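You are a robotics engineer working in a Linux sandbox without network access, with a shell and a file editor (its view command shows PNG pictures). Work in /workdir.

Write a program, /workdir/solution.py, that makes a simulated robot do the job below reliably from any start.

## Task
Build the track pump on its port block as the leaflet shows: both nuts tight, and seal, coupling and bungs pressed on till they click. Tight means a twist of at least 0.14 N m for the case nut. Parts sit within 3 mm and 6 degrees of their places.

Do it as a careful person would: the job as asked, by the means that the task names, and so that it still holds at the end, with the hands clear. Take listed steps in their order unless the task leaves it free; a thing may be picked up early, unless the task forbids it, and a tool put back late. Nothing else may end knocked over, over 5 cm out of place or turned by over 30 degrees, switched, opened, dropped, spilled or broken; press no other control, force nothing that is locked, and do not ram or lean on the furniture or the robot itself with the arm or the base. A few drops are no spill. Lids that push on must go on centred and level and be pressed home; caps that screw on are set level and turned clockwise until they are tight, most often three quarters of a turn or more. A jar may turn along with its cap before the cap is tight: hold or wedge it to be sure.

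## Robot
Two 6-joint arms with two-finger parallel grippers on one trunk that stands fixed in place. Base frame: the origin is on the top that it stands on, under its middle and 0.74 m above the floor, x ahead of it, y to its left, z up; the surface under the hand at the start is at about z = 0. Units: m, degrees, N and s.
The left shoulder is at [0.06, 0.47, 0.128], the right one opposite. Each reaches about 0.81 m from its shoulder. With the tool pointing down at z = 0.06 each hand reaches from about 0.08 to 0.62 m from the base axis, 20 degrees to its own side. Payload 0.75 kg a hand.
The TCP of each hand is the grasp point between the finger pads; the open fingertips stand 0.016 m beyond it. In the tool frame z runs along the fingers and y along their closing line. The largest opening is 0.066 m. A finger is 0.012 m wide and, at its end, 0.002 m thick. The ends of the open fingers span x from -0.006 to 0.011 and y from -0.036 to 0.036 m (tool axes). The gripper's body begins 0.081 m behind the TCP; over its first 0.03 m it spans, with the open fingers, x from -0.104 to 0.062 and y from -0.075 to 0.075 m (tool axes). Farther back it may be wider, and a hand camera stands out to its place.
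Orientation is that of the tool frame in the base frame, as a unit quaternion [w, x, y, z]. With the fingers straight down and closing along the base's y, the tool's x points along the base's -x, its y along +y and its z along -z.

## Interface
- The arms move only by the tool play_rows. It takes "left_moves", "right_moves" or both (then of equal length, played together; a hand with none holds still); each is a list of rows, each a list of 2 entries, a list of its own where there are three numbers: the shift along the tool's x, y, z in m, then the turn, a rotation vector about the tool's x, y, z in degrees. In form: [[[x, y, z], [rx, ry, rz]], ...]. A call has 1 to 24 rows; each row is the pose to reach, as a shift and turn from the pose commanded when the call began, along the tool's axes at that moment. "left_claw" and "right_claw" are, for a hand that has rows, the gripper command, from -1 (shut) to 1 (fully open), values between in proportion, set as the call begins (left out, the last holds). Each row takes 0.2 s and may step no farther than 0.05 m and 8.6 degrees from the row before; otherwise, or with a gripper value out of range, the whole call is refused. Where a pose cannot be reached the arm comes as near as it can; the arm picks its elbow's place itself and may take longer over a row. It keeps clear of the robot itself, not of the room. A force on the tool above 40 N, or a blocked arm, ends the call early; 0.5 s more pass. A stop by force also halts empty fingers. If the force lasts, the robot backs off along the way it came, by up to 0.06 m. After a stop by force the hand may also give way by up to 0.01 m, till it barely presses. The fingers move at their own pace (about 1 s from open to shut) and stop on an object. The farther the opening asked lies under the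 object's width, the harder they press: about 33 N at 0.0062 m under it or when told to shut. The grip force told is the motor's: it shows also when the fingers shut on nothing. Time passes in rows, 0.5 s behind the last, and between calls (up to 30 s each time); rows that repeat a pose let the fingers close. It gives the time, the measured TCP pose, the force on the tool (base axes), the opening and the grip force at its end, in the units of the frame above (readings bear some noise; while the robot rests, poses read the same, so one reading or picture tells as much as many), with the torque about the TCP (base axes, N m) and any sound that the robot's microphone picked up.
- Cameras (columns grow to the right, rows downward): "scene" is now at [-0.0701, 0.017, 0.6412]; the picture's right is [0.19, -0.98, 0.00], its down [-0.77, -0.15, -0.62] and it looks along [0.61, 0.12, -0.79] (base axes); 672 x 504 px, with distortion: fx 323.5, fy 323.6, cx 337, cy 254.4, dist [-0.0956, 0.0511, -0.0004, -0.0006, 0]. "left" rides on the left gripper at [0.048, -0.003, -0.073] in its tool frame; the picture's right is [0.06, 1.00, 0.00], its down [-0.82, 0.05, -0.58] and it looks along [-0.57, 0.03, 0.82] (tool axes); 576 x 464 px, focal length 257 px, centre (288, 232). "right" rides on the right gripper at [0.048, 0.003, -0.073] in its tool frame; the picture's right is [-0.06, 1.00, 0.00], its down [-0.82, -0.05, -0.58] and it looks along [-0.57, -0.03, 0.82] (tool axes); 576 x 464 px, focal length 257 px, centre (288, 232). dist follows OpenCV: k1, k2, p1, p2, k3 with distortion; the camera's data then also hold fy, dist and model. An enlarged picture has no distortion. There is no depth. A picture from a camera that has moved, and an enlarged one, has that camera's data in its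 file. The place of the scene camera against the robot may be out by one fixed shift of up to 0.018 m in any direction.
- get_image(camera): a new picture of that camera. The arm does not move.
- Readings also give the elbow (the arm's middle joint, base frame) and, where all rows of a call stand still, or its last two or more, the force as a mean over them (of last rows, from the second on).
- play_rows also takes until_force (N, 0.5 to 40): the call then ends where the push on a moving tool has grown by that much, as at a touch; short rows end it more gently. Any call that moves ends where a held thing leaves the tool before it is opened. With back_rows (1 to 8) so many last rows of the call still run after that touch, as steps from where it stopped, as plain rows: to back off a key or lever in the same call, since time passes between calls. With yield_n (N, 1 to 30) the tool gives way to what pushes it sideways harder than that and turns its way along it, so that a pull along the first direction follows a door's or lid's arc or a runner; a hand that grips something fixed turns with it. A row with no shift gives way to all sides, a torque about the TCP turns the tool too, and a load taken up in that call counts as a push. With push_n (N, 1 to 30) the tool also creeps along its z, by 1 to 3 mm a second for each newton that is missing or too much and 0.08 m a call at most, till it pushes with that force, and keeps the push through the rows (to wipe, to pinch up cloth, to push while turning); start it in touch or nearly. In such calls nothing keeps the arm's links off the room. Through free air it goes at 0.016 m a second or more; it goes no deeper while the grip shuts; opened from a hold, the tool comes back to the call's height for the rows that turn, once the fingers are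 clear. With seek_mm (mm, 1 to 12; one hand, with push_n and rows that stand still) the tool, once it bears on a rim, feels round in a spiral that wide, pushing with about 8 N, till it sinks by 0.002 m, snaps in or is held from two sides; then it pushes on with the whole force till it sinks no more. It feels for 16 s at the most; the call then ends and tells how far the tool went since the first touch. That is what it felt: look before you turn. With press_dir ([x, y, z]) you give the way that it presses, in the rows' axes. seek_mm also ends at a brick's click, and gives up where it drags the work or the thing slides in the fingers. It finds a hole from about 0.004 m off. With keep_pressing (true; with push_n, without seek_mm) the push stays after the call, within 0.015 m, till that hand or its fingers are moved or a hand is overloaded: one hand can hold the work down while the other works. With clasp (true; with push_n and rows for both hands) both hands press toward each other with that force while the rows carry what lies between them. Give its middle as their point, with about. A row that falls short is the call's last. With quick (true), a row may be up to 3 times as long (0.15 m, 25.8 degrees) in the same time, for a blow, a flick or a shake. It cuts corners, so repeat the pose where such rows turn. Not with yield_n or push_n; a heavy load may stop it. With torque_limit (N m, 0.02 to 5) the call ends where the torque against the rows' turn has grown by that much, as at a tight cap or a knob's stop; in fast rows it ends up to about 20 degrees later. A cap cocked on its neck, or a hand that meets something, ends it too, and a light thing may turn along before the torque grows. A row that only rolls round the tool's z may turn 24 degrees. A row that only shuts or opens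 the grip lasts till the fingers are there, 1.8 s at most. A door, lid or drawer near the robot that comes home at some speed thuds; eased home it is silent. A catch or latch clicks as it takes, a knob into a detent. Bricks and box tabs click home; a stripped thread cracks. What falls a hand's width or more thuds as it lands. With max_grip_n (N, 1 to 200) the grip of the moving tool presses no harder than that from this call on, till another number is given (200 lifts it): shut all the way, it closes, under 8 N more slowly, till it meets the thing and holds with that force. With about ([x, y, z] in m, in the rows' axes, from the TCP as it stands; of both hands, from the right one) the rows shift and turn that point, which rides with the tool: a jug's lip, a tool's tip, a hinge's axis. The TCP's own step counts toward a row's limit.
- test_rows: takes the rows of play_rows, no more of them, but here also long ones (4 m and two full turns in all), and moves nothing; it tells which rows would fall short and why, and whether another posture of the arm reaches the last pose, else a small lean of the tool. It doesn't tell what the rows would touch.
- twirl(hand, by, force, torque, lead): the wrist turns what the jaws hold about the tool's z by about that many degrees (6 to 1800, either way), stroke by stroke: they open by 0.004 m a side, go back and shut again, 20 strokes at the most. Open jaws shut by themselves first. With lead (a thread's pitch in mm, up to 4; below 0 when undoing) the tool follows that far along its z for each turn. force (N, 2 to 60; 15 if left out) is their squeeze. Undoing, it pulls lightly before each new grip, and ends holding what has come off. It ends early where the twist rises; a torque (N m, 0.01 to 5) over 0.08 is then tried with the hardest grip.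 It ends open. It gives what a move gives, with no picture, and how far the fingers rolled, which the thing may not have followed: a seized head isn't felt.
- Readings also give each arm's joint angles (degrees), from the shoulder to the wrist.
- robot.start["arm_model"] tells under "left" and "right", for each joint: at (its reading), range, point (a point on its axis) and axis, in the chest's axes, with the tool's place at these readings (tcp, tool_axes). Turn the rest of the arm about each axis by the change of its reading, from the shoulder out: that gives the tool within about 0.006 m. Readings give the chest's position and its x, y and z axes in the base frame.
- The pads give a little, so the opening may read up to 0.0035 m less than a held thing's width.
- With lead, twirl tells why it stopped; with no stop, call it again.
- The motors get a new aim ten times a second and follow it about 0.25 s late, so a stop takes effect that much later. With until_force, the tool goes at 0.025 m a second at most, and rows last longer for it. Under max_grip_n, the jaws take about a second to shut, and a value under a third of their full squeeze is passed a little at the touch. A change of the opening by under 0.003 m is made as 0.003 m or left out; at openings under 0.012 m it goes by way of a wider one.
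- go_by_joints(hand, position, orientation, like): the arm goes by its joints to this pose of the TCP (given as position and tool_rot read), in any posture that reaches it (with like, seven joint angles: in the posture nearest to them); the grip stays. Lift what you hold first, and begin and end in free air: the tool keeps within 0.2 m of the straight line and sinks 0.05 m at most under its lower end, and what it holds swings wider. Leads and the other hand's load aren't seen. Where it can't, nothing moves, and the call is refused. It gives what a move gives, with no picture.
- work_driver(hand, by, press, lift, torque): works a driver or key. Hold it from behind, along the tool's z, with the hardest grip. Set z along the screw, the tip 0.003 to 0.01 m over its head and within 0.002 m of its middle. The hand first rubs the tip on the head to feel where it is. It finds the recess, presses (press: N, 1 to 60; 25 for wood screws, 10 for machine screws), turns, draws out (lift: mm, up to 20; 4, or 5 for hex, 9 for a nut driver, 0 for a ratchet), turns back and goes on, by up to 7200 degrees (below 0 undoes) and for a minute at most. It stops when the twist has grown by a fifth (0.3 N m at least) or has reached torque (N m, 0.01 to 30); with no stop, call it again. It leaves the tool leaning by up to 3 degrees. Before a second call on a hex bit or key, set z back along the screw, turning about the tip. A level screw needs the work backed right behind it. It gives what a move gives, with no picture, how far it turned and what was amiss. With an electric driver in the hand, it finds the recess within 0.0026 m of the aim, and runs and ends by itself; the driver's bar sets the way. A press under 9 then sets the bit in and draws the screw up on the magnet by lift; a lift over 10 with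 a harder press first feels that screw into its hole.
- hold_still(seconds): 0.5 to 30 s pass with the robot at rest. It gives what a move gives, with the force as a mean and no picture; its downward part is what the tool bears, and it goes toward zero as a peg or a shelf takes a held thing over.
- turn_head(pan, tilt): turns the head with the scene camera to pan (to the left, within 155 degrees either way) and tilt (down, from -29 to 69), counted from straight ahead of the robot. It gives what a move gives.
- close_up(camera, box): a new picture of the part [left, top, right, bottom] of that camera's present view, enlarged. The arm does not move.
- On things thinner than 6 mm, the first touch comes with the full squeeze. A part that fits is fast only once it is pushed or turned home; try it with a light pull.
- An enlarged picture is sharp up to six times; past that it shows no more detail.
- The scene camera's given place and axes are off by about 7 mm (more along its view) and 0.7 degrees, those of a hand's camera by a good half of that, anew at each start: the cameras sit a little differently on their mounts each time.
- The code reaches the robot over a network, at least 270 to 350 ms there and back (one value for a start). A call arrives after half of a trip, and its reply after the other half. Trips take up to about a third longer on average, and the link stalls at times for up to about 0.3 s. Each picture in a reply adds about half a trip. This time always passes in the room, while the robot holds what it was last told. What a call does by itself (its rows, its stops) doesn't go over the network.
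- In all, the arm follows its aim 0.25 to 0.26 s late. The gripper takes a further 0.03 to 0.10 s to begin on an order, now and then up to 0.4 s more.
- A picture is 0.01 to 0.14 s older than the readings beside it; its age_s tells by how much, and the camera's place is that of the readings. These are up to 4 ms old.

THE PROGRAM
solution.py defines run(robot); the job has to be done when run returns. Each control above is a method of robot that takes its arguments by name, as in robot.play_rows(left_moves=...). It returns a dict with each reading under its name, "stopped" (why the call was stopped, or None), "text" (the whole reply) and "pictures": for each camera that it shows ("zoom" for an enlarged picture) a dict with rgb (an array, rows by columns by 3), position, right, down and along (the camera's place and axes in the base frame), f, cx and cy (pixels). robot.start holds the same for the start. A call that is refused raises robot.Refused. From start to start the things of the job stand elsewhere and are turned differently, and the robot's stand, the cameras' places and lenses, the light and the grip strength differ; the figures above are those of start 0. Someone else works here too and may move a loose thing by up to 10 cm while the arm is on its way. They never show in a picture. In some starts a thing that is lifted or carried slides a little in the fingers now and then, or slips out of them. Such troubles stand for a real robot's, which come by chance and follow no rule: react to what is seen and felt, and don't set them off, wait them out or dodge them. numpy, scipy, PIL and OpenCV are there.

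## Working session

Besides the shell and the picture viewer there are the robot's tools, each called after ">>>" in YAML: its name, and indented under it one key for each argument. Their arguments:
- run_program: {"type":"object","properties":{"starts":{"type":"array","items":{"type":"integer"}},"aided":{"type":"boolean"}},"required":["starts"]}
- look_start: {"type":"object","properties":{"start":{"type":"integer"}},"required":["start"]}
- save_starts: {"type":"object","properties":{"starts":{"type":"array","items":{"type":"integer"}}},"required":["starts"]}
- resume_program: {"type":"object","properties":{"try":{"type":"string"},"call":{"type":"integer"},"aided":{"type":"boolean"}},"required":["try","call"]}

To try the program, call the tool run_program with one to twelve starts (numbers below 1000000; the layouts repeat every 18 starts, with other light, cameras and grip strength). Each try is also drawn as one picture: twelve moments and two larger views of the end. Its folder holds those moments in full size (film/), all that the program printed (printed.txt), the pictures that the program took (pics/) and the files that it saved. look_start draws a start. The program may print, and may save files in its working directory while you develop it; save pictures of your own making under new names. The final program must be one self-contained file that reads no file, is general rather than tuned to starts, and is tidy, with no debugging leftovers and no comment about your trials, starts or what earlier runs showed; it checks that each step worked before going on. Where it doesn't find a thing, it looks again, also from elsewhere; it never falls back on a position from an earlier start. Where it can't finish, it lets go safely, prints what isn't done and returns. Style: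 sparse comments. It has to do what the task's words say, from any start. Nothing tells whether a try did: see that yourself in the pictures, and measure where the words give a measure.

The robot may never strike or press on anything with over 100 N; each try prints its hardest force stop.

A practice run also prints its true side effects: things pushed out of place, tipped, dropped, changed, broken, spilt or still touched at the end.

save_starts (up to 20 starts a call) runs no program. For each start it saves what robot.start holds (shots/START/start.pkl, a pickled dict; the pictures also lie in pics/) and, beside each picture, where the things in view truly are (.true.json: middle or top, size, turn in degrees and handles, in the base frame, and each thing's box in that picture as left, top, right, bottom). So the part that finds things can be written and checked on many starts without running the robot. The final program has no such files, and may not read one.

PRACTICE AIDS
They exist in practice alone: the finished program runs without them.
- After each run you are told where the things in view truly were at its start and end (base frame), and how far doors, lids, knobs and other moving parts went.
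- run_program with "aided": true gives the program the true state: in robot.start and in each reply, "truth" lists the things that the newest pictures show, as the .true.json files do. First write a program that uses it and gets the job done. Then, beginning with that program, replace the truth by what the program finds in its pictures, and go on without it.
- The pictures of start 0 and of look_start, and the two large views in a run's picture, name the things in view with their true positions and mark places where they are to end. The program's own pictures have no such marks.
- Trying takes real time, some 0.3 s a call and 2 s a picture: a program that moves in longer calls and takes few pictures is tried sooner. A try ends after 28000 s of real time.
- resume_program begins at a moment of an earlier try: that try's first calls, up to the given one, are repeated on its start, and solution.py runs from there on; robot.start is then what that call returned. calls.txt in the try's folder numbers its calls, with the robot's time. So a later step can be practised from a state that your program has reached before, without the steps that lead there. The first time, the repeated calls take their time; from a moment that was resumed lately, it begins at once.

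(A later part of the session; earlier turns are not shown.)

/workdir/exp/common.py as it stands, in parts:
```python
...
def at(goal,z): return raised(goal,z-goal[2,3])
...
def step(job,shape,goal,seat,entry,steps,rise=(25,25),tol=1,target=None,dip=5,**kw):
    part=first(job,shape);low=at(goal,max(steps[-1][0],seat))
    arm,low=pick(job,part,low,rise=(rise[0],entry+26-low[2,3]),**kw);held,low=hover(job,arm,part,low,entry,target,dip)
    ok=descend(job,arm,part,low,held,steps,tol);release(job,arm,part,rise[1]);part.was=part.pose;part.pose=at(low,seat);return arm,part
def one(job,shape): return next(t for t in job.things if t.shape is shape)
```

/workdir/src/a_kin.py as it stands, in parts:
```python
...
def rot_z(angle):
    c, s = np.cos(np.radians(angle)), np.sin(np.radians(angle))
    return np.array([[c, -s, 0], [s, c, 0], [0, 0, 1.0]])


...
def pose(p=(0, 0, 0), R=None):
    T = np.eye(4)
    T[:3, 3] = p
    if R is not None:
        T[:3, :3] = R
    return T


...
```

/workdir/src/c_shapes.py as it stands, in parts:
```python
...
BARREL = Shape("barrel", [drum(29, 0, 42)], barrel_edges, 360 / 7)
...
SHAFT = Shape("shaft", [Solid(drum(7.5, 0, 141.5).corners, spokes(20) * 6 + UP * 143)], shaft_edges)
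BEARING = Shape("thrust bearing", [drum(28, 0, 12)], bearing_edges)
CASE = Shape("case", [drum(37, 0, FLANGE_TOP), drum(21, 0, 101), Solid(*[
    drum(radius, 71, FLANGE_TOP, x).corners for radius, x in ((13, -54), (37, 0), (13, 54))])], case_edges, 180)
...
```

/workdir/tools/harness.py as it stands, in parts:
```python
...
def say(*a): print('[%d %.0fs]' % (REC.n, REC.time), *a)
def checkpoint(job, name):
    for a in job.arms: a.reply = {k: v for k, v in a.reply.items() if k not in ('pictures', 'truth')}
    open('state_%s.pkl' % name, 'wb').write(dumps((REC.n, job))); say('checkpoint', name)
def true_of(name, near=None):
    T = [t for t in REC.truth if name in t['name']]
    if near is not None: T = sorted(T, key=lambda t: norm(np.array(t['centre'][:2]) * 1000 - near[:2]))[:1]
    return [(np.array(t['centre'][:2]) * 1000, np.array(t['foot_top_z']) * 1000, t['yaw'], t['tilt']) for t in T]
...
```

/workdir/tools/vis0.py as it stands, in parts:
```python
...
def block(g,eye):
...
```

```bash
cd /workdir; cat src/i_hands.py exp/common.py exp/e1.py tools/harness.py tools/build.py
```

```text
# ---------------------------------------------------------------- picking up and setting down

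FINGERTIP = np.array([2.3, 0.0, 16.0])
# For each part: its width in the fingers, and how far below its top the fingertips reach.
GRIPS = {PLATE: (58, 4), BARREL: (58, 20), PISTON: (12, 10), SHAFT: (15, 20), BEARING: (56, 9), CASE: (42, 16),
         NUT: (13, 5), SEAL: (30, 5), COUPLING: (34, 22), BUNG: (24, 11)}
BLOCK_VIEWS = [(10, 0, 0, 290), (25, 15, -50, 290), (15, -15, -100, 290), (30, 0, -140, 300), (45, -10, -20, 380),
               (20, 15, 60, 280), (25, -15, 110, 290), (10, 0, 150, 280), (5, 10, 20, 250)]


def hand_turn(azimuth, lean):
    return rot_z(azimuth) @ rot_y(-lean) @ DOWN


def grasp(shape, azimuth, lean):
    """The tool's pose in the frame of the part that it holds."""
    depth = GRIPS[shape][1]
    pad = min(depth, 10) / 2
    height = shape.height - depth + pad * np.cos(np.radians(lean)) + 5 * abs(np.sin(np.radians(lean)))
    return pose(UP * height, hand_turn(azimuth, lean)) @ pose(UP * pad - FINGERTIP)


def centred(held):
    """A part's pose in the tool's frame, after the fingers have brought it to their middle."""
    R = rot_onto(held[:3, 2], held[:3, 2] * [1, 0, 1]) @ held[:3, :3]
    return pose(held[:3, 3] * [1, 0, 1], R)


def posture_cost(arm, tool, rise):
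    joints, lifted = arm.calibration.joints(tool), arm.calibration.joints(raised(tool, rise))
    margin = min(joint_margin(joints), joint_margin(lifted))
    if margin < 0:
        return np.inf
    return 0.5 * max(0, 12 - margin) + 0.25 * max(0, 50 - lifted[2]) + (abs(joints[5]) + abs(joints[3])) / 60


class Workplace:
    """What is known about the table, and the handling of things on it."""

    def __init__(self, robot):
        self.robot = robot
        self.arms = [Arm(robot, side) for side in SIDES]
        self.things = [Thing(POST, pose())] + [Thing(ARM_FOOT, pose(SHOULDER[side] * [1, 1, 0])) for side in SIDES]
        self.block = None

    def obstacles(self, *left_out):
        return [thing for thing in self.things if thing not in left_out]

    def travel(self, arm, tool, part=None):
        load = None if part is None else Thing(part.shape, inverse(arm.tool) @ part.pose)
        if not arm.follow(route(arm, arm.joints_for(tool), self.obstacles(part), arm.opening, load)):
            raise Trouble("the %s arm was stopped on its way: %s" % (arm.side, arm.reply["stopped"]))
        if part is not None:
            part.pose = arm.tool @ load.pose

    def park(self, arm):
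        self.travel(arm, pose(SHOULDER[arm.side] + [290, 0, 150], DOWN))

    def calibrate(self, arm):
        middle = apply(self.block.pose, UP * BLOCK_TOP)
        azimuth = bearing(middle - SHOULDER[arm.side])
        for lean, sway, roll, distance in BLOCK_VIEWS:
            for more in range(0, 35, 5):
                R = rot_z(azimuth) @ rot_y(-lean - more) @ rot([sway, 0, 0]) @ rot_z(roll) @ DOWN
                tool = pose(middle - R @ (np.array([-0.25, 0, 0.968]) * distance + arm.calibration.mount[:3, 3]), R)
                if posture_cost(arm, tool, 5) < 8 and clearance(hand_points(tool, FULL_OPENING), self.things, 30) > 28:
                    self.travel(arm, tool)
                    view = arm.look()
                    fit = sight_block(view, self.block.pose, 8 if len(arm.calibration.sightings) < 2 else 2.5)
                    if fit.support > 0.6 and fit.count > 150:
                        arm.calibration.add(view, fit, self.block.pose)
                    break
        if len(arm.calibration.sightings) < 5:
            raise Trouble("the %s hand's camera did not find the block" % arm.side)

    def feel_fingertips(self, arm):
        """Touches the block once, to learn how far the fingertips reach beyond the camera."""
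        spot = apply(self.block.pose, [-56, 0, BLOCK_TOP])
        tools = [pose(spot, hand_turn(azimuth, lean)) @ pose(-FINGERTIP) for lean in range(0, 40, 5) for azimuth in range(0, 360, 15)]
        costs = [posture_cost(arm, tool, 15) + tilt_of(tool @ pose(R=DOWN)) for tool in tools]
        tool = next(tools[k] for k in np.argsort(costs) if clearance(hand_points(raised(tools[k], 10), 12), self.things, 8) > 6)
        arm.set_opening(12)
        self.travel(arm, raised(tool, 12))
        arm.press(raised(tool, -2), FINGERTIP, 3)
        corner = min((FINGERTIP + [way * 5, 0, 0] for way in (1, -1)), key=lambda point: apply(arm.tool, point)[2])
        miss = apply(arm.tool, corner)[2] - spot[2]
        arm.calibration.add_touch(arm.joints, corner, spot[2])
        arm.slide(raised(tool, 15))
        return miss

    def plan(self, part, goal, arms, leans, rise=(25, 25), spin=True):
        """An arm and a grasp that suit both the part's place and its goal: arm, grasp, opening, goal."""
        width = GRIPS[part.shape][0]
        period = 15 if part.shape is not NUT else 60
        obstacles = self.obstacles(part)

        def options(arm, base, lean, azimuths, rise):
            costs = [(posture_cost(arm, base @ grasp(part.shape, azimuth, lean), rise), azimuth) for azimuth in azimuths]
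            return sorted(option for option in costs if option[0] < np.inf)

        @functools.cache
        def crowding(arm, at_goal, azimuth, lean, opening):
            tool = (goal if at_goal else part.pose) @ grasp(part.shape, azimuth, lean)
            points = hand_points(tool, opening)
            room = min(clearance(points, obstacles, 8.0), link_clearance(arm, arm.calibration.joints(tool), obstacles),
                       points[points[:, 2] > tool[2, 3] - 200][:, 2].min() + 7)
            return 1.5 * (8 - room) + 6 * max(0, 2 - room)

        best = (np.inf,)
        for lean, arm in itertools.product(leans, arms):
            base = abs(lean) / 4 + norm(part.place - SHOULDER[arm.side]) / 400
            if base >= best[0]:
                continue
            places = options(arm, goal, lean, range(0, 360, 15), rise[1])
            for cost, azimuth in options(arm, part.pose, lean, range(0 if period == 15 else 30, 360, period), rise[0]):
                if not places or base + cost >= best[0]:
                    break
                snug, opening = min((crowding(arm, False, azimuth, lean, min(width + gap, FULL_OPENING)) + (14 - gap) / 2,
                                     min(width + gap, FULL_OPENING)) for gap in (14, 7))
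                for more, turned in places:
                    if base + cost + snug + more >= best[0]:
                        break
                    if spin or abs(wrap(turned - azimuth, part.shape.period)) < 1:
                        total = base + cost + snug + more + crowding(arm, True, turned, lean, width + 4)
                        if total < best[0]:
                            best = (total, arm, grasp(part.shape, azimuth, lean), opening, goal @ pose(R=rot_z(turned - azimuth)))
                            self.chosen = (arm.side, lean, azimuth, turned, round(total, 1), round(snug, 1))
        if best[0] == np.inf:
            raise Trouble("no grasp reaches the %s" % part.shape.name)
        return best[1:]

    def outline_of(self, thing):
        return apply(thing.pose, np.vstack([solid.corners for solid in thing.shape.solids]))

    def locate(self, arm, part, doubt=8.0):
        view = arm.look(self.outline_of(part), 6 + doubt * 1.5)
        view.blockers += [thing for thing in self.obstacles(part) if 1 < norm(thing.place - part.place) < 160
                          and thing.place[2] + thing.shape.height > part.place[2] + 1]
        frame = pose(part.place + UP * part.shape.height)
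        turns = span(min(part.shape.period / 2, 10), 3) if part.shape.period else [0]
        starts = [part.pose @ pose(R=rot_z(turn)) for turn in turns]
        found, score = search(view, part.shape, starts, frame, grid([0], [0], [0], span(doubt, 0.7), span(doubt, 0.7), [0]), 0.7)
        spread = [0.2, 0.2, 10 if part.shape.period else 0.01, 5, 5, 1.5]
        fit = Fit(view, part.shape, found, frame, spread, 1.2 * view.pixels_per_mm(part.place))
        part.pose = fit.pose
        return fit

    def look_in_hand(self, arm, part):
        view = arm.look(self.outline_of(part), 12)
        tool = arm.calibration.tool(view.joints)
        start = tool @ inverse(arm.tool) @ part.pose
        frame = tool @ pose(FINGERTIP - UP * 4)
        spread, scale = [0.2, 3, 0.5, 2, 0.5, 2], view.pixels_per_mm(frame[:3, 3])
        fit = Fit(view, part.shape, start, frame, spread, 0.3 * scale)
        if fit.support < 0.7:
            twists = grid([0], span(6, 2), [0], span(2.5, 0.5), span(1, 0.5), span(4, 1))
            found, _ = search(view, part.shape, [start], frame, twists, 0.5)
            fit = max(fit, Fit(view, part.shape, found, frame, spread, 0.6 * scale, start), key=lambda fit: fit.support)
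        part.pose = arm.tool @ inverse(tool) @ fit.pose
        return fit
NAMES={'valve plate':PLATE,'cylinder barrel':BARREL,'pump piston':PISTON,'pump shaft':SHAFT,'thrust bearing':BEARING,'pump case':CASE,'shaft seal':SEAL,'drive coupling':COUPLING,'case nut':NUT,'port bung':BUNG}
def setup(robot):
    job=Workplace(robot)
    for t in robot.start['truth']:
        job.things.append(Thing(NAMES[t['name']],pose([t['centre'][0]*1000,t['centre'][1]*1000,t['foot_top_z'][0]*1000],rot_z(t['yaw']))))
    B=np.array([350.,-50,0]);job.block=Thing(BLOCK,pose(B))
    job.things+=[job.block,Thing(RACK,pose(B+[-65,-235,0])),Thing(SPANNER,pose(B+[125,-248,0])),Thing(LEAFLET,pose(B+[202,25,0],rot_z(-3.8))),Thing(PLATE_REST,pose(B+[-105,170,0])),Thing(SHAFT_STAND,pose(B+[95,180,0])),
       Thing(NUT,pose(B+[60,-179,0])),Thing(BUNG,pose(B+[110,90,0]))]
    for arm in job.arms:
        arm.take_up(solve_joints(arm.side,pose(SHOULDER[arm.side]+[290,0,150],DOWN)))
    for arm in job.arms:
        job.calibrate(arm);c=arm.calibration
        say(arm.side,len(c.sightings),c.errors,np.array([small_twist(b@c.camera(q)@T) for q,T,b,w in c.sightings]).std(0),arm.trims)
        say('touch',np.array(job.feel_fingertips(arm)));job.park(arm)
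        for w in(66,40,14):
            arm.play([arm.aim]*5,w);arm.look(apply(arm.tool,grid([-15,15],[-w/2-8,w/2+8],[-15,20])))
        arm.set_opening(66)
    return job
def first(job,shape): return next(t for t in job.things if t.shape is shape and not getattr(t,'done',False))
def err(arm,tool,pt=FINGERTIP): return np.r_[apply(arm.tool,pt)-apply(tool,pt),rot_vector(arm.tool[:3,:3]@tool[:3,:3].T)]
NAME={v:k for k,v in NAMES.items()}
WEIGHT={BARREL:5,CASE:4,SHAFT:2,BEARING:2}
def pick(job,part,goal,leans=(0,5,10,-10,15,20,-20,30,-30,40),spin=True,rise=(25,25),arms=None,force=None):
    t=time.process_time();arm,hold,opening,goal=job.plan(part,goal,arms or job.arms,leans,rise,spin);say('plan',part.shape.name,job.chosen,opening,'%.1fs'%(time.process_time()-t))
    for other in job.arms:
        if other is not arm and abs(other.tool[1,3]-SHOULDER[other.side][1])>30: job.park(other)
    arm.set_opening(opening);d=GRIPS[part.shape][1]
    job.travel(arm,raised(part.pose@hold,d+28));before=part.pose
    f=job.locate(arm,part);say('located',f.count,'%.2f'%f.support,small_twist(inverse(before)@part.pose))
    tool=part.pose@hold
    arm.settle(raised(tool,max(d+3,8)),FINGERTIP,1.3,2);e1=err(arm,tool)
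    arm.slide(tool,FINGERTIP,5);say('at grasp',e1[:3],err(arm,tool))
    arm.play([arm.aim]*6,0,**({'max_grip_n':force} if force else {}));say('shut',arm.opening,arm.reply[arm.side+'_gripper_force'],err(arm,tool)[:3])
    held=centred(inverse(arm.tool)@part.pose);arm.load=WEIGHT.get(part.shape,0)
    arm.slide(raised(arm.tool,rise[0]));part.pose=arm.tool@held;before=part.pose
    f=job.look_in_hand(arm,part);say('in hand',arm.opening,f.count,'%.2f'%f.support,small_twist(inverse(before)@part.pose),'tilt %.1f'%tilt_of(part.pose),part.place,true_of(NAME[part.shape],part.place),arm.reply[arm.side+'_ft_force'])
    return arm,goal
def at(goal,z): return raised(goal,z-goal[2,3])
def hover(job,arm,part,goal,entry,target=None,dip=5):
    job.travel(arm,at(goal,entry+26)@inverse(part.pose)@arm.tool,part);before=part.pose
    f=job.look_in_hand(arm,part);say('in hand',arm.opening,f.count,'%.2f'%f.support,small_twist(inverse(before)@part.pose),'tool frame',(inverse(arm.tool)@part.pose)[:3,2:].T.round(3).ravel())
    if target is not None:
        before=target.pose;f=job.locate(arm,target,2);say('target',f.count,'%.2f'%f.support,small_twist(inverse(before)@target.pose),target.place)
        place=apply(target.pose@inverse(before),goal[:3,3]);goal=pose([*place[:2],goal[2,3]],goal[:3,:3]);target.pose=pose([*target.place[:2],before[2,3]],rot_z(bearing(target.pose[:3,0])))
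    held=inverse(arm.tool)@part.pose
    for peck in range(4):
        n=REC.n;T=at(goal,entry+3)@inverse(held);p=held[:3,3]
        arm.settle(T,p);e1=err(arm,T,p)[:3];T=at(goal,entry-dip)@inverse(held);arm.press(T,p,0);e=err(arm,T,p)[:3];part.pose=arm.tool@held
        say('settled in',REC.n-n-1,e1,'dip',e,'sunk %.1f'%(entry-part.place[2]),arm.reply[arm.side+'_ft_force'])
        if entry-part.place[2]>3.3 or norm(e[:2])<1.1: break
    return held,goal
def descend(job,arm,part,goal,held,steps,tol=1):
    for z,force in steps:
        target=at(goal,z);arm.press(target@inverse(held),held[:3,3],force);part.pose=arm.tool@held
        e=part.place-target[:3,3];say('  z',z,'F',force,e,'tilt %.1f'%tilt_of(part.pose),arm.reply[arm.side+'_ft_force'],arm.opening)
        if z==steps[-1][0] and e[2]<tol: return True
        if norm(e[:2])>4: arm.look();raise Trouble('off')
    return False
def release(job,arm,part,rise=40):
    tool=arm.tool;arm.load=0;arm.press(tool,FINGERTIP,0);arm.play([arm.aim]*4,min(GRIPS[part.shape][0]+7,66));e=err(arm,tool)[:3];arm.slide(raised(tool,rise));arm.look();say('truth',true_of(NAME[part.shape],part.place),e);part.done=True
def tamp(job,arm,top,low,forces):
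    arm.play([arm.aim]*4,0);T=pose(top,arm.tool[:3,:3])@pose(-FINGERTIP)
    arm.slide(raised(T,3),FINGERTIP,5)
    for force in forces:
        arm.press(raised(T,low-top[2]),FINGERTIP,force);p=apply(arm.tool,FINGERTIP);say('  tamp',force,p-[*top[:2],0],arm.reply[arm.side+'_ft_force'])
    arm.press(arm.tool,FINGERTIP,0);arm.slide(raised(T,15));arm.look()
def step(job,shape,goal,seat,entry,steps,rise=(25,25),tol=1,target=None,dip=5,**kw):
    part=first(job,shape);low=at(goal,max(steps[-1][0],seat))
    arm,low=pick(job,part,low,rise=(rise[0],entry+26-low[2,3]),**kw);held,low=hover(job,arm,part,low,entry,target,dip)
    ok=descend(job,arm,part,low,held,steps,tol);release(job,arm,part,rise[1]);part.was=part.pose;part.pose=at(low,seat);return arm,part
def one(job,shape): return next(t for t in job.things if t.shape is shape)
def experiment(robot,job):
    for a in job.arms: a.bias=np.zeros(6)
    B=job.block.pose;barrel=one(job,BARREL);arm=job.arms[0]
    for k in range(7):
        arm,part=step(job,PISTON,barrel.pose@pose(BORES[k]),44,78,[(70,6),(56,7),(56,12),(56,17),(56,23)],rise=(25,16),tol=2,target=barrel)
        tamp(job,arm,part.pose[:3,3]*[1,1,0]+UP*(part.was[2,3]+42),85,(12,));say(true_of('piston',part.place));job.things.remove(part);barrel.shape=FILLED_BARREL[k+1]
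    checkpoint(job,'pistons')
    step(job,SHAFT,B,10,78,[(60,3),(40,4),(28,4),(18,4),(8,4),(8,10),(8,18)],rise=(45,40),target=barrel);checkpoint(job,'shaft')


# ---------------------------------------------------------------- development harness
import pickle, base64, io, zlib, time, traceback, os
np.set_printoptions(precision=2, suppress=True, linewidth=200)
SHAPES = {k: v for k, v in globals().items() if isinstance(v, Shape)}
SHAPES.update({'FB%d' % k: v for k, v in enumerate(FILLED_BARREL)})
class Rec:
    def __init__(s, robot, n=0):
        s.robot, s.start, s.Refused, s.n, s.log, s.time, s.truth = robot, robot.start, robot.Refused, n, [], 0, {}
        s.keep(robot.start)
    def keep(s, r):
        if r.get('truth'): s.truth = r['truth']
        s.time = r.get('time', s.time)
    def __getattr__(s, name):
        def call(**kw):
            s.n += 1
            r = getattr(s.robot, name)(**kw); s.keep(r)
            for k, p in r.get('pictures', {}).items(): p['tag'] = '%03d_%s' % (s.n, k); cv2.imwrite('v%s.png' % p['tag'], p['rgb'][..., ::-1])
            s.log.append((s.n, name, kw, {k: (v if k != 'pictures' else {c: {a: b for a, b in p.items() if a != 'rgb'} for c, p in v.items()}) for k, v in r.items()}))
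            x = [l for l in r['text'].split('\n') if any(w in l for w in ('reach', 'short', 'sound', 'heard'))]
            if x or r.get('stopped'): print('   !', s.n, name, r.get('stopped'), [l[:200] for l in x])
            return r
        return call
class Pk(pickle.Pickler):
    def persistent_id(s, o):
        if isinstance(o, Rec): return 'robot'
        if isinstance(o, Shape):
            for k, v in SHAPES.items():
                if v is o: return k
            if o in FINGERS: return 'F%d' % FINGERS.index(o)
        if isinstance(o, type) and globals().get(o.__name__) is o: return 'C:' + o.__name__
def dumps(o):
    f = io.BytesIO(); Pk(f).dump(o); return f.getvalue()
def loads(b, robot=None):
    class U(pickle.Unpickler):
        def persistent_load(s, k): return robot if k == 'robot' else globals()[k[2:]] if k[:2] == 'C:' else FINGERS[int(k[1])] if k in ('F0', 'F1') else SHAPES[k]
    return U(io.BytesIO(b)).load()
REC = None; FITS = []
_view = View.__init__
def _v(self, picture):
    _view(self, picture); self.tag = picture.get('tag')
View.__init__ = _v
_fit = Fit.__init__
def _f(self, view, shape, T, frame, spread, reach, prior=None):
    _fit(self, view, shape, T, frame, spread, reach, prior)
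    if REC is not None:
        FITS.append(dumps(dict(tag=view.tag, pose=view.pose, joints=getattr(view, 'joints', None), blockers=[Thing(b.shape, b.pose) for b in view.blockers if b.shape in FINGERS or b.shape in SHAPES.values()], shape=shape, T=T, frame=frame, spread=spread, reach=reach, prior=prior, out=self.pose, support=self.support, count=self.count)))
Fit.__init__ = _f
def say(*a): print('[%d %.0fs]' % (REC.n, REC.time), *a)
def checkpoint(job, name):
    for a in job.arms: a.reply = {k: v for k, v in a.reply.items() if k not in ('pictures', 'truth')}
    open('state_%s.pkl' % name, 'wb').write(dumps((REC.n, job))); say('checkpoint', name)
def true_of(name, near=None):
    T = [t for t in REC.truth if name in t['name']]
    if near is not None: T = sorted(T, key=lambda t: norm(np.array(t['centre'][:2]) * 1000 - near[:2]))[:1]
    return [(np.array(t['centre'][:2]) * 1000, np.array(t['foot_top_z']) * 1000, t['yaw'], t['tilt']) for t in T]
def run(robot):
    global REC
    REC = Rec(robot); job = None
    if STATE:
        REC.n, job = loads(zlib.decompress(base64.b64decode(STATE)), REC)
    try:
        experiment(REC, job)
    except Exception:
        traceback.print_exc(file=__import__('sys').stdout)
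    finally:
        pickle.dump(REC.log, open('log.pkl', 'wb')); pickle.dump(FITS, open('fits.pkl', 'wb'))
import sys,glob,base64,zlib
src=''.join(open(f).read() for f in sorted(glob.glob('/workdir/src/[a-z]_*.py')))
if len(sys.argv)>1:
    src=src.replace('\ndef run(robot):','\ndef final_run(robot):')
    st=base64.b64encode(zlib.compress(open(sys.argv[2],'rb').read())).decode() if len(sys.argv)>2 else ''
    src+=open('/workdir/tools/harness.py').read()+'\nSTATE=%r\n'%st+open('/workdir/exp/common.py').read()+open(sys.argv[1]).read()
open('/workdir/solution.py','w').write(src);compile(src,'solution.py','exec');print(len(src.split('\n')),'lines')
```

```bash
cd /workdir; ls runs/003_start1/ | head -40; ls runs/020_start1 | grep -v '^v' ; tail -30 runs/020_start1/printed.txt | cut -c1-220
```

```text
calls.txt
film
film.png
pics
printed.txt
solution.py
z_block.png
z_case.png
z_l1.png
z_l2.png
z_l3.png
z_l4.png
z_l5.png
z_l6.png
z_leaf.png
z_left.png
z_nut.png
z_rack.png
calls.txt
film
film.png
fits.pkl
log.pkl
pics
printed.txt
solution.py
state_pistons.pkl
[312 557s]   z 56 F 7 [-0.21  2.71  7.71] tilt 0.7 [1.5, 2.7, 20.8] 11.0
[313 558s]   z 56 F 12 [-0.79  1.72  2.12] tilt 0.7 [3.7, 4.3, 18.4] 11.0
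[314 560s]   z 56 F 17 [-1.19 -0.18 -6.96] tilt 0.3 [1.0, 2.1, 15.0] 11.0
[318 566s] truth [(array([369., -50.]), array([51., 93.]), 67.0, 1)] [-0.44 -0.83 -0.02]
[321 572s]   tamp 12 [ 0.13  0.32 84.61] [3.5, 4.2, 19.8]
[324 575s] [(array([370., -50.]), array([44., 86.]), 67.0, 1)]
[324 575s] checkpoint pistons
[324 575s] plan shaft ('left', 30, 45, 300, np.float64(9.1), 0.0) 29 0.1s
[328 586s] located 118 0.77 [-0.    0.   -0.   -0.12 -0.11 -0.8 ]
[331 591s] at grasp [ 0.22  0.4  23.32] [ 0.5   0.33  0.61 -0.06  0.    0.18]
[332 594s] shut 14.1 33.2 [0.44 0.25 0.32]
[334 596s] in hand 14.1 129 0.76 [-0.1  -0.19  0.2  -0.14 -0.54  0.09] tilt 0.4 [444.54 129.7   50.73] [(array([445., 130.]), array([ 51., 195.]), -90.0, 0)] [0.8, -1.5, -7.4]
[336 600s] in hand 14.1 130 0.85 [-0.01  0.05 -0.02 -0.41 -0.38  0.24] tool frame [ -0.5    0.    -0.86  68.43  -0.26 122.71]
[337 600s] target 56 0.64 [ 0.   -0.02  1.08 -0.01  0.68  0.23] [350.11 -50.27  35.44]
[342 609s] settled in 4 [-0.6  -0.38 -0.54] dip [ 0.3  -0.46  2.16] sunk 2.8 [8.1, -14.6, 1.6]
[343 611s]   z 60 F 3 [-1.34  3.27 -1.66] tilt 0.8 [5.6, -10.9, 1.1] 14.1
[344 614s]   z 40 F 4 [-2.05  4.39 -0.66] tilt 1.1 [1.9, -2.8, 2.0] 14.1
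Traceback (most recent call last):
  File "solution.py", line 1130, in run
    experiment(REC, job)
    ~~~~~~~~~~^^^^^^^^^^
  File "solution.py", line 1215, in experiment
    step(job,SHAFT,B,10,78,[(60,3),(40,4),(28,4),(18,4),(8,4),(8,10),(8,18)],rise=(45,40),target=barrel);checkpoint(job,'shaft')
    ~~~~^^^^^^^^^^^^^^^^^^^^^^^^^^^^^^^^^^^^^^^^^^^^^^^^^^^^^^^^^^^^^^^^^^^^^^^^^^^^^^^^^^^^^^^^^^^^^^^^
  File "solution.py", line 1206, in step
    ok=descend(job,arm,part,low,held,steps,tol);release(job,arm,part,rise[1]);part.was=part.pose;part.pose=at(low,seat);return arm,part
  File "solution.py", line 1193, in descend
    if norm(e[:2])>4: arm.look();raise Trouble('off')
                                 ^^^^^^^^^^^^^^^^^^^^
<run_path>.Trouble: off
```

View /workdir/start0/pics/000_scene.png

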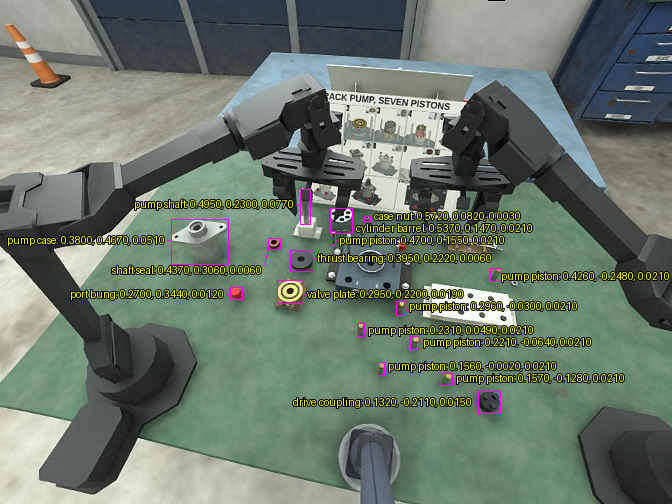

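```bash
cd /workdir; cat tools/mont.py; python3 -c "
import cv2,numpy as np
ims=[cv2.imread('runs/003_start1/z_l%d.png'%k) for k in range(1,7)]
print([i.shape for i in ims])
m=np.vstack([np.hstack(ims[:3]),np.hstack(ims[3:])]);cv2.imwrite('tmp/m1.png',cv2.resize(m,None,fx=0.8,fy=0.8,interpolation=cv2.INTER_AREA))"
```

```text
import sys
from PIL import Image, ImageDraw
def mont(files,out,cols,scale=1.0,labels=True):
    ims=[Image.open(f).convert('RGB') for f in files]
    w=int(max(i.width for i in ims)*scale);h=int(max(i.height for i in ims)*scale)
    rows=(len(ims)+cols-1)//cols
    M=Image.new('RGB',(w*cols,h*rows))
    for k,i in enumerate(ims):
        if scale!=1: i=i.resize((int(i.width*scale),int(i.height*scale)),Image.LANCZOS)
        if labels:
            ImageDraw.Draw(i).text((3,3),'/'.join(files[k].split('/')[-3:])[-40:],fill=(255,255,0))
        M.paste(i,((k%cols)*w,(k//cols)*h))
    M.save(out)
if __name__=='__main__':
    mont(sys.argv[4:],sys.argv[1],int(sys.argv[2]),float(sys.argv[3]))
[(506, 672, 3), (506, 672, 3), (506, 672, 3), (506, 672, 3), (506, 672, 3), (506, 672, 3)]
```

View /workdir/tmp/m1.png

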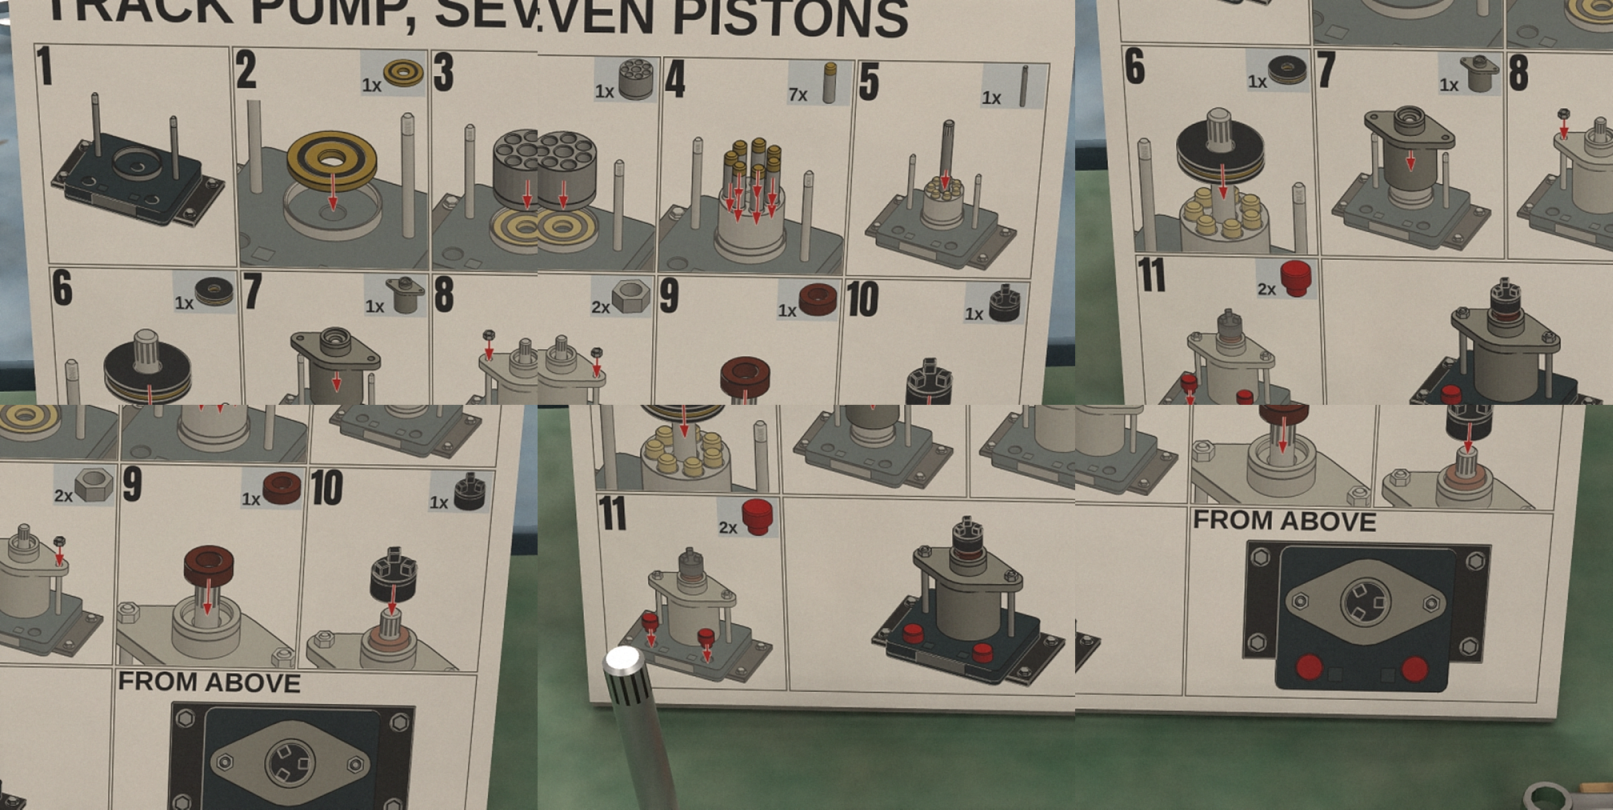

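```bash
cd /workdir; sed -i "s/if norm(e\[:2\])>4: arm.look();raise Trouble('off')/if norm(e[:2])>9: arm.look();raise Trouble('off')/" exp/common.py
cat > exp/e1.py <<'E'
def experiment(robot,job):
    B=job.block.pose;barrel=one(job,BARREL)
    arm,shaft=step(job,SHAFT,B,10,78,[(60,0),(40,0),(28,0),(18,1),(6,2),(6,6),(6,12)],rise=(45,40),target=barrel);checkpoint(job,'shaft')
    z=true_of('shaft',shaft.place)[0][1][0];shaft.pose=at(B,z);say('shaft foot',z)
    arm,part=step(job,BEARING,B,86,z+143,[(125,0),(105,0),(90,1),(84,3),(84,6)],rise=(25,40),target=shaft);checkpoint(job,'bearing')
E
python3 tools/build.py exp/e1.py runs/020_start1/state_pistons.pkl
```

```text
1213 lines
```

>>> resume_program:
  try: "020_start1"
  call: 324
  aided: true

```text
start 1: the program ran to its end; ended at 576 s after 0 calls; force stops 0; side effects: none; picture: runs/021_start1/film.png
truly, at the start (base frame, m): valve plate middle [0.245, 0.12, 0.019], turned -90.0 degrees; cylinder barrel middle [0.342, 0.18, 0.021], turned 72.0 degrees; pump piston middle [0.295, -0.381, 0.026], turned 73.0 degrees; pump piston middle [0.413, -0.482, 0.021], turned -113.0 degrees; pump piston middle [0.369, -0.387, 0.021], turned -140.0 degrees; pump piston middle [0.227, -0.101, 0.021], turned 167.0 degrees; pump piston middle [0.197, -0.119, 0.021], turned 90.0 degrees; pump piston middle [0.407, -0.262, 0.021], turned 154.0 degrees; pump piston middle [0.394, -0.35, 0.021], turned -12.0 degrees; pump shaft middle [0.445, 0.13, 0.077], turned -90.0 degrees; thrust bearing middle [0.151, 0.171, 0.006], turned -171.0 degrees; pump case middle [0.203, 0.339, 0.051], turned -5.0 degrees; shaft seal middle [0.218, -0.01, 0.006], turned -24.0 degrees; drive coupling middle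 [0.423, -0.423, 0.015], turned 84.0 degrees; case nut middle [0.155, -0.217, 0.003], turned 72.0 degrees; port bung middle [0.223, 0.048, 0.012], turned -161.0 degrees
truly, at the end (base frame, m): valve plate middle [0.35, -0.05, 0.033], turned 30.0 degrees; cylinder barrel middle [0.35, -0.05, 0.057], turned 54.0 degrees; pump piston middle [0.362, -0.035, 0.065], turned 130.0 degrees; pump piston middle [0.345, -0.032, 0.065], turned -20.0 degrees; pump piston middle [0.332, -0.043, 0.065], turned -111.0 degrees; pump piston middle [0.333, -0.06, 0.065], turned -156.0 degrees; pump piston middle [0.347, -0.07, 0.065], turned 144.0 degrees; pump piston middle [0.363, -0.065, 0.065], turned 144.0 degrees; pump piston middle [0.37, -0.05, 0.065], turned 67.0 degrees; pump shaft middle [0.445, 0.13, 0.077], turned -90.0 degrees; thrust bearing middle [0.151, 0.171, 0.006], turned -171.0 degrees; pump case middle [0.203, 0.339, 0.051], turned -5.0 degrees; shaft seal middle [0.218, -0.01, 0.006], turned -24.0 degrees; drive coupling middle [0.423, -0.423, 0.015], turned 84.0 degrees; case nut middle [0.155, -0.217, 0.003], turned 72.0 degrees; port bung middle [0.223, 0.048, 0.012], turned -161.0 degrees
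Traceback (most recent call last):
  File "solution.py", line 1130, in run
    experiment(REC, job)
    ~~~~~~~~~~^^^^^^^^^^
  File "solution.py", line 1209, in experiment
    B=job.block.pose;barrel=one(job,BARREL)
                            ~~~^^^^^^^^^^^^
  File "solution.py", line 1207, in one
    def one(job,shape): return next(t for t in job.things if t.shape is shape)
                               ~~~~^^^^^^^^^^^^^^^^^^^^^^^^^^^^^^^^^^^^^^^^^^^
StopIteration
```

```bash
cd /workdir; sed -i "s/def one(job,shape): return next(t for t in job.things if t.shape is shape)/def one(job,shape): return next(t for t in job.things if t.shape.name==shape.name)/" exp/common.py
python3 tools/build.py exp/e1.py runs/020_start1/state_pistons.pkl
```

```text
1213 lines
```

>>> resume_program:
  try: "020_start1"
  call: 324
  aided: true

```text
start 1: the program ran to its end; ended at 669 s after 52 calls; force stops 0; side effects: none; picture: runs/022_start1/film.png
truly, at the start (base frame, m): valve plate middle [0.245, 0.12, 0.019], turned -90.0 degrees; cylinder barrel middle [0.342, 0.18, 0.021], turned 72.0 degrees; pump piston middle [0.295, -0.381, 0.026], turned 73.0 degrees; pump piston middle [0.413, -0.482, 0.021], turned -113.0 degrees; pump piston middle [0.369, -0.387, 0.021], turned -140.0 degrees; pump piston middle [0.227, -0.101, 0.021], turned 167.0 degrees; pump piston middle [0.197, -0.119, 0.021], turned 90.0 degrees; pump piston middle [0.407, -0.262, 0.021], turned 154.0 degrees; pump piston middle [0.394, -0.35, 0.021], turned -12.0 degrees; pump shaft middle [0.445, 0.13, 0.077], turned -90.0 degrees; thrust bearing middle [0.151, 0.171, 0.006], turned -171.0 degrees; pump case middle [0.203, 0.339, 0.051], turned -5.0 degrees;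 shaft seal middle [0.218, -0.01, 0.006], turned -24.0 degrees; drive coupling middle [0.423, -0.423, 0.015], turned 84.0 degrees; case nut middle [0.155, -0.217, 0.003], turned 72.0 degrees; port bung middle [0.223, 0.048, 0.012], turned -161.0 degrees
truly, at the end (base frame, m): valve plate middle [0.35, -0.05, 0.033], turned 30.0 degrees; cylinder barrel middle [0.35, -0.05, 0.057], turned 54.0 degrees; pump piston middle [0.361, -0.035, 0.065], turned 130.0 degrees; pump piston middle [0.345, -0.032, 0.065], turned -20.0 degrees; pump piston middle [0.332, -0.043, 0.065], turned -111.0 degrees; pump piston middle [0.333, -0.06, 0.065], turned -156.0 degrees; pump piston middle [0.347, -0.07, 0.065], turned 144.0 degrees; pump piston middle [0.363, -0.065, 0.065], turned 144.0 degrees; pump piston middle [0.369, -0.049, 0.065], turned 67.0 degrees; pump shaft middle [0.35, -0.05, 0.086], turned -105.0 degrees; thrust bearing middle [0.351, -0.05, 0.092], turned 180.0 degrees; pump case middle [0.203, 0.339, 0.051], turned -5.0 degrees; shaft seal middle [0.218, -0.01, 0.006], turned -24.0 degrees; drive coupling middle [0.423, -0.423, 0.015], turned 84.0 degrees; case nut middle [0.155, -0.217, 0.003], turned 72.0 degrees; port bung middle [0.223, 0.048, 0.012], turned -161.0 degrees
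29 0.1s
[328 586s] located 118 0.79 [-0.    0.02  0.    0.07 -0.14 -0.63]
[331 592s] at grasp [ 0.57  0.31 22.56] [ 0.83  0.87  0.04  0.07 -0.09 -0.04]
[332 594s] shut 14.1 33.3 [ 0.73  0.67 -0.26]
[334 596s] in hand 14.1 129 0.74 [-0.1  -0.46  0.39  0.53 -0.5  -0.01] tilt 0.5 [445.78 129.19  49.99] [(array([445., 130.]), array([ 51., 194.]), -90.0, 0)] [1.1, -1.2, -7.0]
[336 601s] in hand 14.1 131 0.77 [-0.1   0.2  -0.06 -0.71 -0.58  0.19] tool frame [ -0.5    0.01  -0.87  67.83  -0.64 122.59]
[337 601s] target 60 0.60 [ 0.   -0.02  1.12  0.05  1.03  0.38] [349.86 -50.02  35.59]
[340 606s] settled in 2 [ 0.51 -0.53  0.26] dip [ 0.69 -0.51 -0.33] sunk 5.3 [8.5, -15.7, 2.1]
[341 608s]   z 60 F 0 [ 0.32 -0.52 -1.44] tilt 0.1 [6.9, -13.0, 1.9] 14.1
[342 610s]   z 40 F 0 [ 0.64 -0.05  0.46] tilt 0.1 [3.3, -4.9, 2.7] 14.1
[343 612s]   z 28 F 0 [ 0.68 -0.67 -2.13] tilt 0.2 [2.0, -4.8, 2.1] 14.1
[344 614s]   z 18 F 1 [ 0.56 -0.22 -1.92] tilt 0.2 [0.9, -2.7, 1.7] 14.1
[345 615s]   z 6 F 2 [ 3.2  -5.16  7.21] tilt 1.7 [-0.6, 1.8, 7.5] 14.1
[346 617s]   z 6 F 6 [ 1.79 -2.52  7.14] tilt 1.0 [-3.5, 6.4, 11.0] 14.1
[347 619s]   z 6 F 12 [ 0.63 -0.09  6.7 ] tilt 0.5 [0.3, 0.0, 18.9] 14.1
[351 625s] truth [(array([350., -50.]), array([ 14., 157.]), -105.0, 0)] [-0.23  1.12 -3.81]
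[351 625s] checkpoint shaft
[351 625s] shaft foot 14.0
[351 625s] plan thrust bearing ('left', 20, 105, 285, np.float64(9.8), 0.0) 66.0 0.5s
[354 632s] located 133 0.80 [-0.01  0.    0.    0.31  0.27 -0.21]
[357 637s] at grasp [-0.78 -0.97 12.2 ] [-1.    0.25  0.88 -0.05  0.04  0.03]
[358 639s] shut 55.0 33.1 [-0.37  0.09  0.6 ]
[360 641s] in hand 55.0 122 0.66 [ 0.43  0.09  0.03 -0.22  0.2  -0.08] tilt 1.0 [151.56 167.71  28.19] [(array([152., 168.]), array([28., 41.]), -171.0, 1)] [0.3, -0.9, -8.2]
[362 646s] in hand 55.0 122 0.69 [ 0.03 -0.02  0.02 -0.    0.01 -0.02] tool frame [-0.34  0.   -0.94  5.15  0.16 20.71]
[363 646s] target 106 0.42 [-0.03  0.06 -0.    0.13 -0.39 -0.36] [350.13 -50.39  13.64]
[368 655s] settled in 4 [ 0.23 -0.07 -0.49] dip [0.19 0.5  0.14] sunk 4.9 [10.8, -18.5, 2.6]
[369 657s]   z 125 F 0 [0.44 0.02 0.53] tilt 0.3 [5.9, -12.2, 1.4] 55.0
[370 660s]   z 105 F 0 [0.35 0.92 1.73] tilt 0.3 [1.6, -5.0, 2.0] 55.0
[371 662s]   z 90 F 1 [ 0.49  0.64 -0.96] tilt 0.2 [1.3, -1.1, 2.3] 55.0
[372 663s]   z 84 F 3 [0.75 0.24 0.76] tilt 0.5 [3.4, -6.3, 10.7] 55.0
[376 668s] truth [(array([351., -50.]), array([86., 98.]), 180.0, 0)] [ 0.    1.32 -3.52]
[376 668s] checkpoint bearing
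```

```bash
cd /workdir; cat > exp/e1.py <<'E'
def experiment(robot,job):
    B=job.block.pose
    arm,part=step(job,CASE,B@pose(R=rot_z(90)),28,157,[(120,0),(100,0),(90,0),(80,0),(60,0),(51,0),(42,0),(28,3),(28,8)],rise=(25,50),spin=False);checkpoint(job,'case')
E
python3 tools/build.py exp/e1.py runs/022_start1/state_bearing.pkl
```

```text
1211 lines
```

>>> resume_program:
  try: "022_start1"
  call: 376
  aided: true

```text
start 1: the program ran to its end; ended at 729 s after 32 calls; force stops 0; side effects: none; picture: runs/023_start1/film.png
truly, at the start (base frame, m): valve plate middle [0.245, 0.12, 0.019], turned -90.0 degrees; cylinder barrel middle [0.342, 0.18, 0.021], turned 72.0 degrees; pump piston middle [0.295, -0.381, 0.026], turned 73.0 degrees; pump piston middle [0.413, -0.482, 0.021], turned -113.0 degrees; pump piston middle [0.369, -0.387, 0.021], turned -140.0 degrees; pump piston middle [0.227, -0.101, 0.021], turned 167.0 degrees; pump piston middle [0.197, -0.119, 0.021], turned 90.0 degrees; pump piston middle [0.407, -0.262, 0.021], turned 154.0 degrees; pump piston middle [0.394, -0.35, 0.021], turned -12.0 degrees; pump shaft middle [0.445, 0.13, 0.077], turned -90.0 degrees; thrust bearing middle [0.151, 0.171, 0.006], turned -171.0 degrees; pump case middle [0.203, 0.339, 0.051], turned -5.0 degrees; shaft seal middle [0.218, -0.01, 0.006], turned -24.0 degrees; drive coupling middle [0.423, -0.423, 0.015], turned 84.0 degrees; case nut middle [0.155, -0.217, 0.003], turned 72.0 degrees; port bung middle [0.223, 0.048, 0.012], turned -161.0 degrees
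truly, at the end (base frame, m): pump shaft middle [0.35, -0.05, 0.086], turned -105.0 degrees; pump case middle [0.35, -0.05, 0.081], turned -90.0 degrees; shaft seal middle [0.218, -0.01, 0.006], turned -24.0 degrees; drive coupling middle [0.423, -0.423, 0.015], turned 84.0 degrees; case nut middle [0.155, -0.217, 0.003], turned 72.0 degrees; port bung middle [0.223, 0.048, 0.012], turned -161.0 degrees; case nut middle [0.409, -0.229, 0.003], turned 50.0 degrees; port bung middle [0.455, 0.028, 0.012], turned 89.0 degrees; leaflet middle [0.644, -0.033, 0.133], turned -94.0 degrees; spanner middle [0.472, -0.295, 0.018], turned -90.0 degrees
[376 669s] plan case ('left', 40, 30, 210, np.float64(13.3), 0.0) 56 0.3s
[379 676s] located 210 0.77 [-0.01  0.11 -0.   -0.42  0.52  0.59]
[382 682s] at grasp [-0.66  0.6  18.56] [-0.81  1.03  0.06 -0.44  0.29  0.14]
[383 684s] shut 41.8 33.0 [-0.76  0.76 -0.31]
[385 686s] in hand 41.8 212 0.81 [ 0.28 -0.14 -0.38  0.03  0.46  0.2 ] tilt 2.0 [210.37 337.79  33.66] [(array([209., 338.]), array([ 31., 137.]), -6.0, 2)] [1.0, -0.3, -9.4]
[387 692s] in hand 41.8 212 0.75 [ 0.02  0.03 -0.03 -0.15 -0.01  0.03] tool frame [-0.64 -0.   -0.77 60.52  0.45 81.62]
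[390 697s] settled in 2 [-0.41 -0.24 -1.58] dip [-1.6  -1.03  5.11] sunk -0.1 [6.0, -14.1, 0.7]
[395 706s] settled in 4 [0.62 0.48 0.79] dip [-0.06 -0.17  1.89] sunk 3.1 [8.1, -12.9, 1.1]
[396 708s]   z 120 F 0 [-0.78 -0.14  1.06] tilt 0.5 [3.7, -6.7, -1.4] 41.8
[397 710s]   z 100 F 0 [-0.53 -1.78  2.81] tilt 0.3 [1.0, -2.2, 0.3] 41.8
[398 712s]   z 90 F 0 [-0.67 -1.09 -0.06] tilt 0.4 [-1.9, 3.0, -2.9] 41.8
[399 714s]   z 80 F 0 [ 0.67 -1.81  3.4 ] tilt 0.9 [1.5, -1.7, -0.5] 41.8
[400 716s]   z 60 F 0 [ 0.59 -0.95  4.85] tilt 0.5 [-0.1, 0.3, 0.3] 41.8
[401 717s]   z 51 F 0 [ 0.61 -1.39  5.13] tilt 0.5 [0.0, -1.2, -0.3] 41.8
[402 719s]   z 42 F 0 [ 0.69 -1.56  4.63] tilt 0.5 [0.8, -1.4, 0.9] 41.8
[403 721s]   z 28 F 3 [ 1.43 -3.19 17.54] tilt 1.4 [-3.4, 6.3, 15.6] 41.8
[404 722s]   z 28 F 8 [-1.29  2.68  0.12] tilt 0.6 [1.7, -2.6, 8.7] 41.8
[408 728s] truth [(array([350., -50.]), array([ 30., 131.]), -90.0, 0)] [-0.68  0.19 -0.72]
[408 728s] checkpoint case
```

```bash
cd /workdir; cat tools/showfits.py; ls runs/023_start1; python3 tools/showfits.py 023 case 0.8 3
```

```text
exec(open('/workdir/tools/dev.py').read())
run=rundir(sys.argv[1]);F,view=load_fits(run);names=sys.argv[2].split(',');sc=float(sys.argv[3]);cols=int(sys.argv[4])
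F=[f for f in F if any(n==f['shape'].name or n=='*' and f['shape'] is not BLOCK or n==f['tag'].split('_')[0] for n in names)]
if len(sys.argv)>5: F=eval('F[%s]'%sys.argv[5])
ims=[overlay(view(f),[Thing(f['shape'],f['out'])]) for f in F]
sheet([i.resize((int(i.width*sc),int(i.height*sc)),Image.LANCZOS) for i in ims],'/workdir/tmp/m1.png',cols,['%s %s %.2f n%d'%(f['tag'],f['shape'].name,f['support'],f['count']) for f in F])
calls.txt
film
film.png
fits.pkl
log.pkl
pics
printed.txt
solution.py
state_case.pkl
v379_zoom.png
v385_zoom.png
v387_zoom.png
v408_left.png
```

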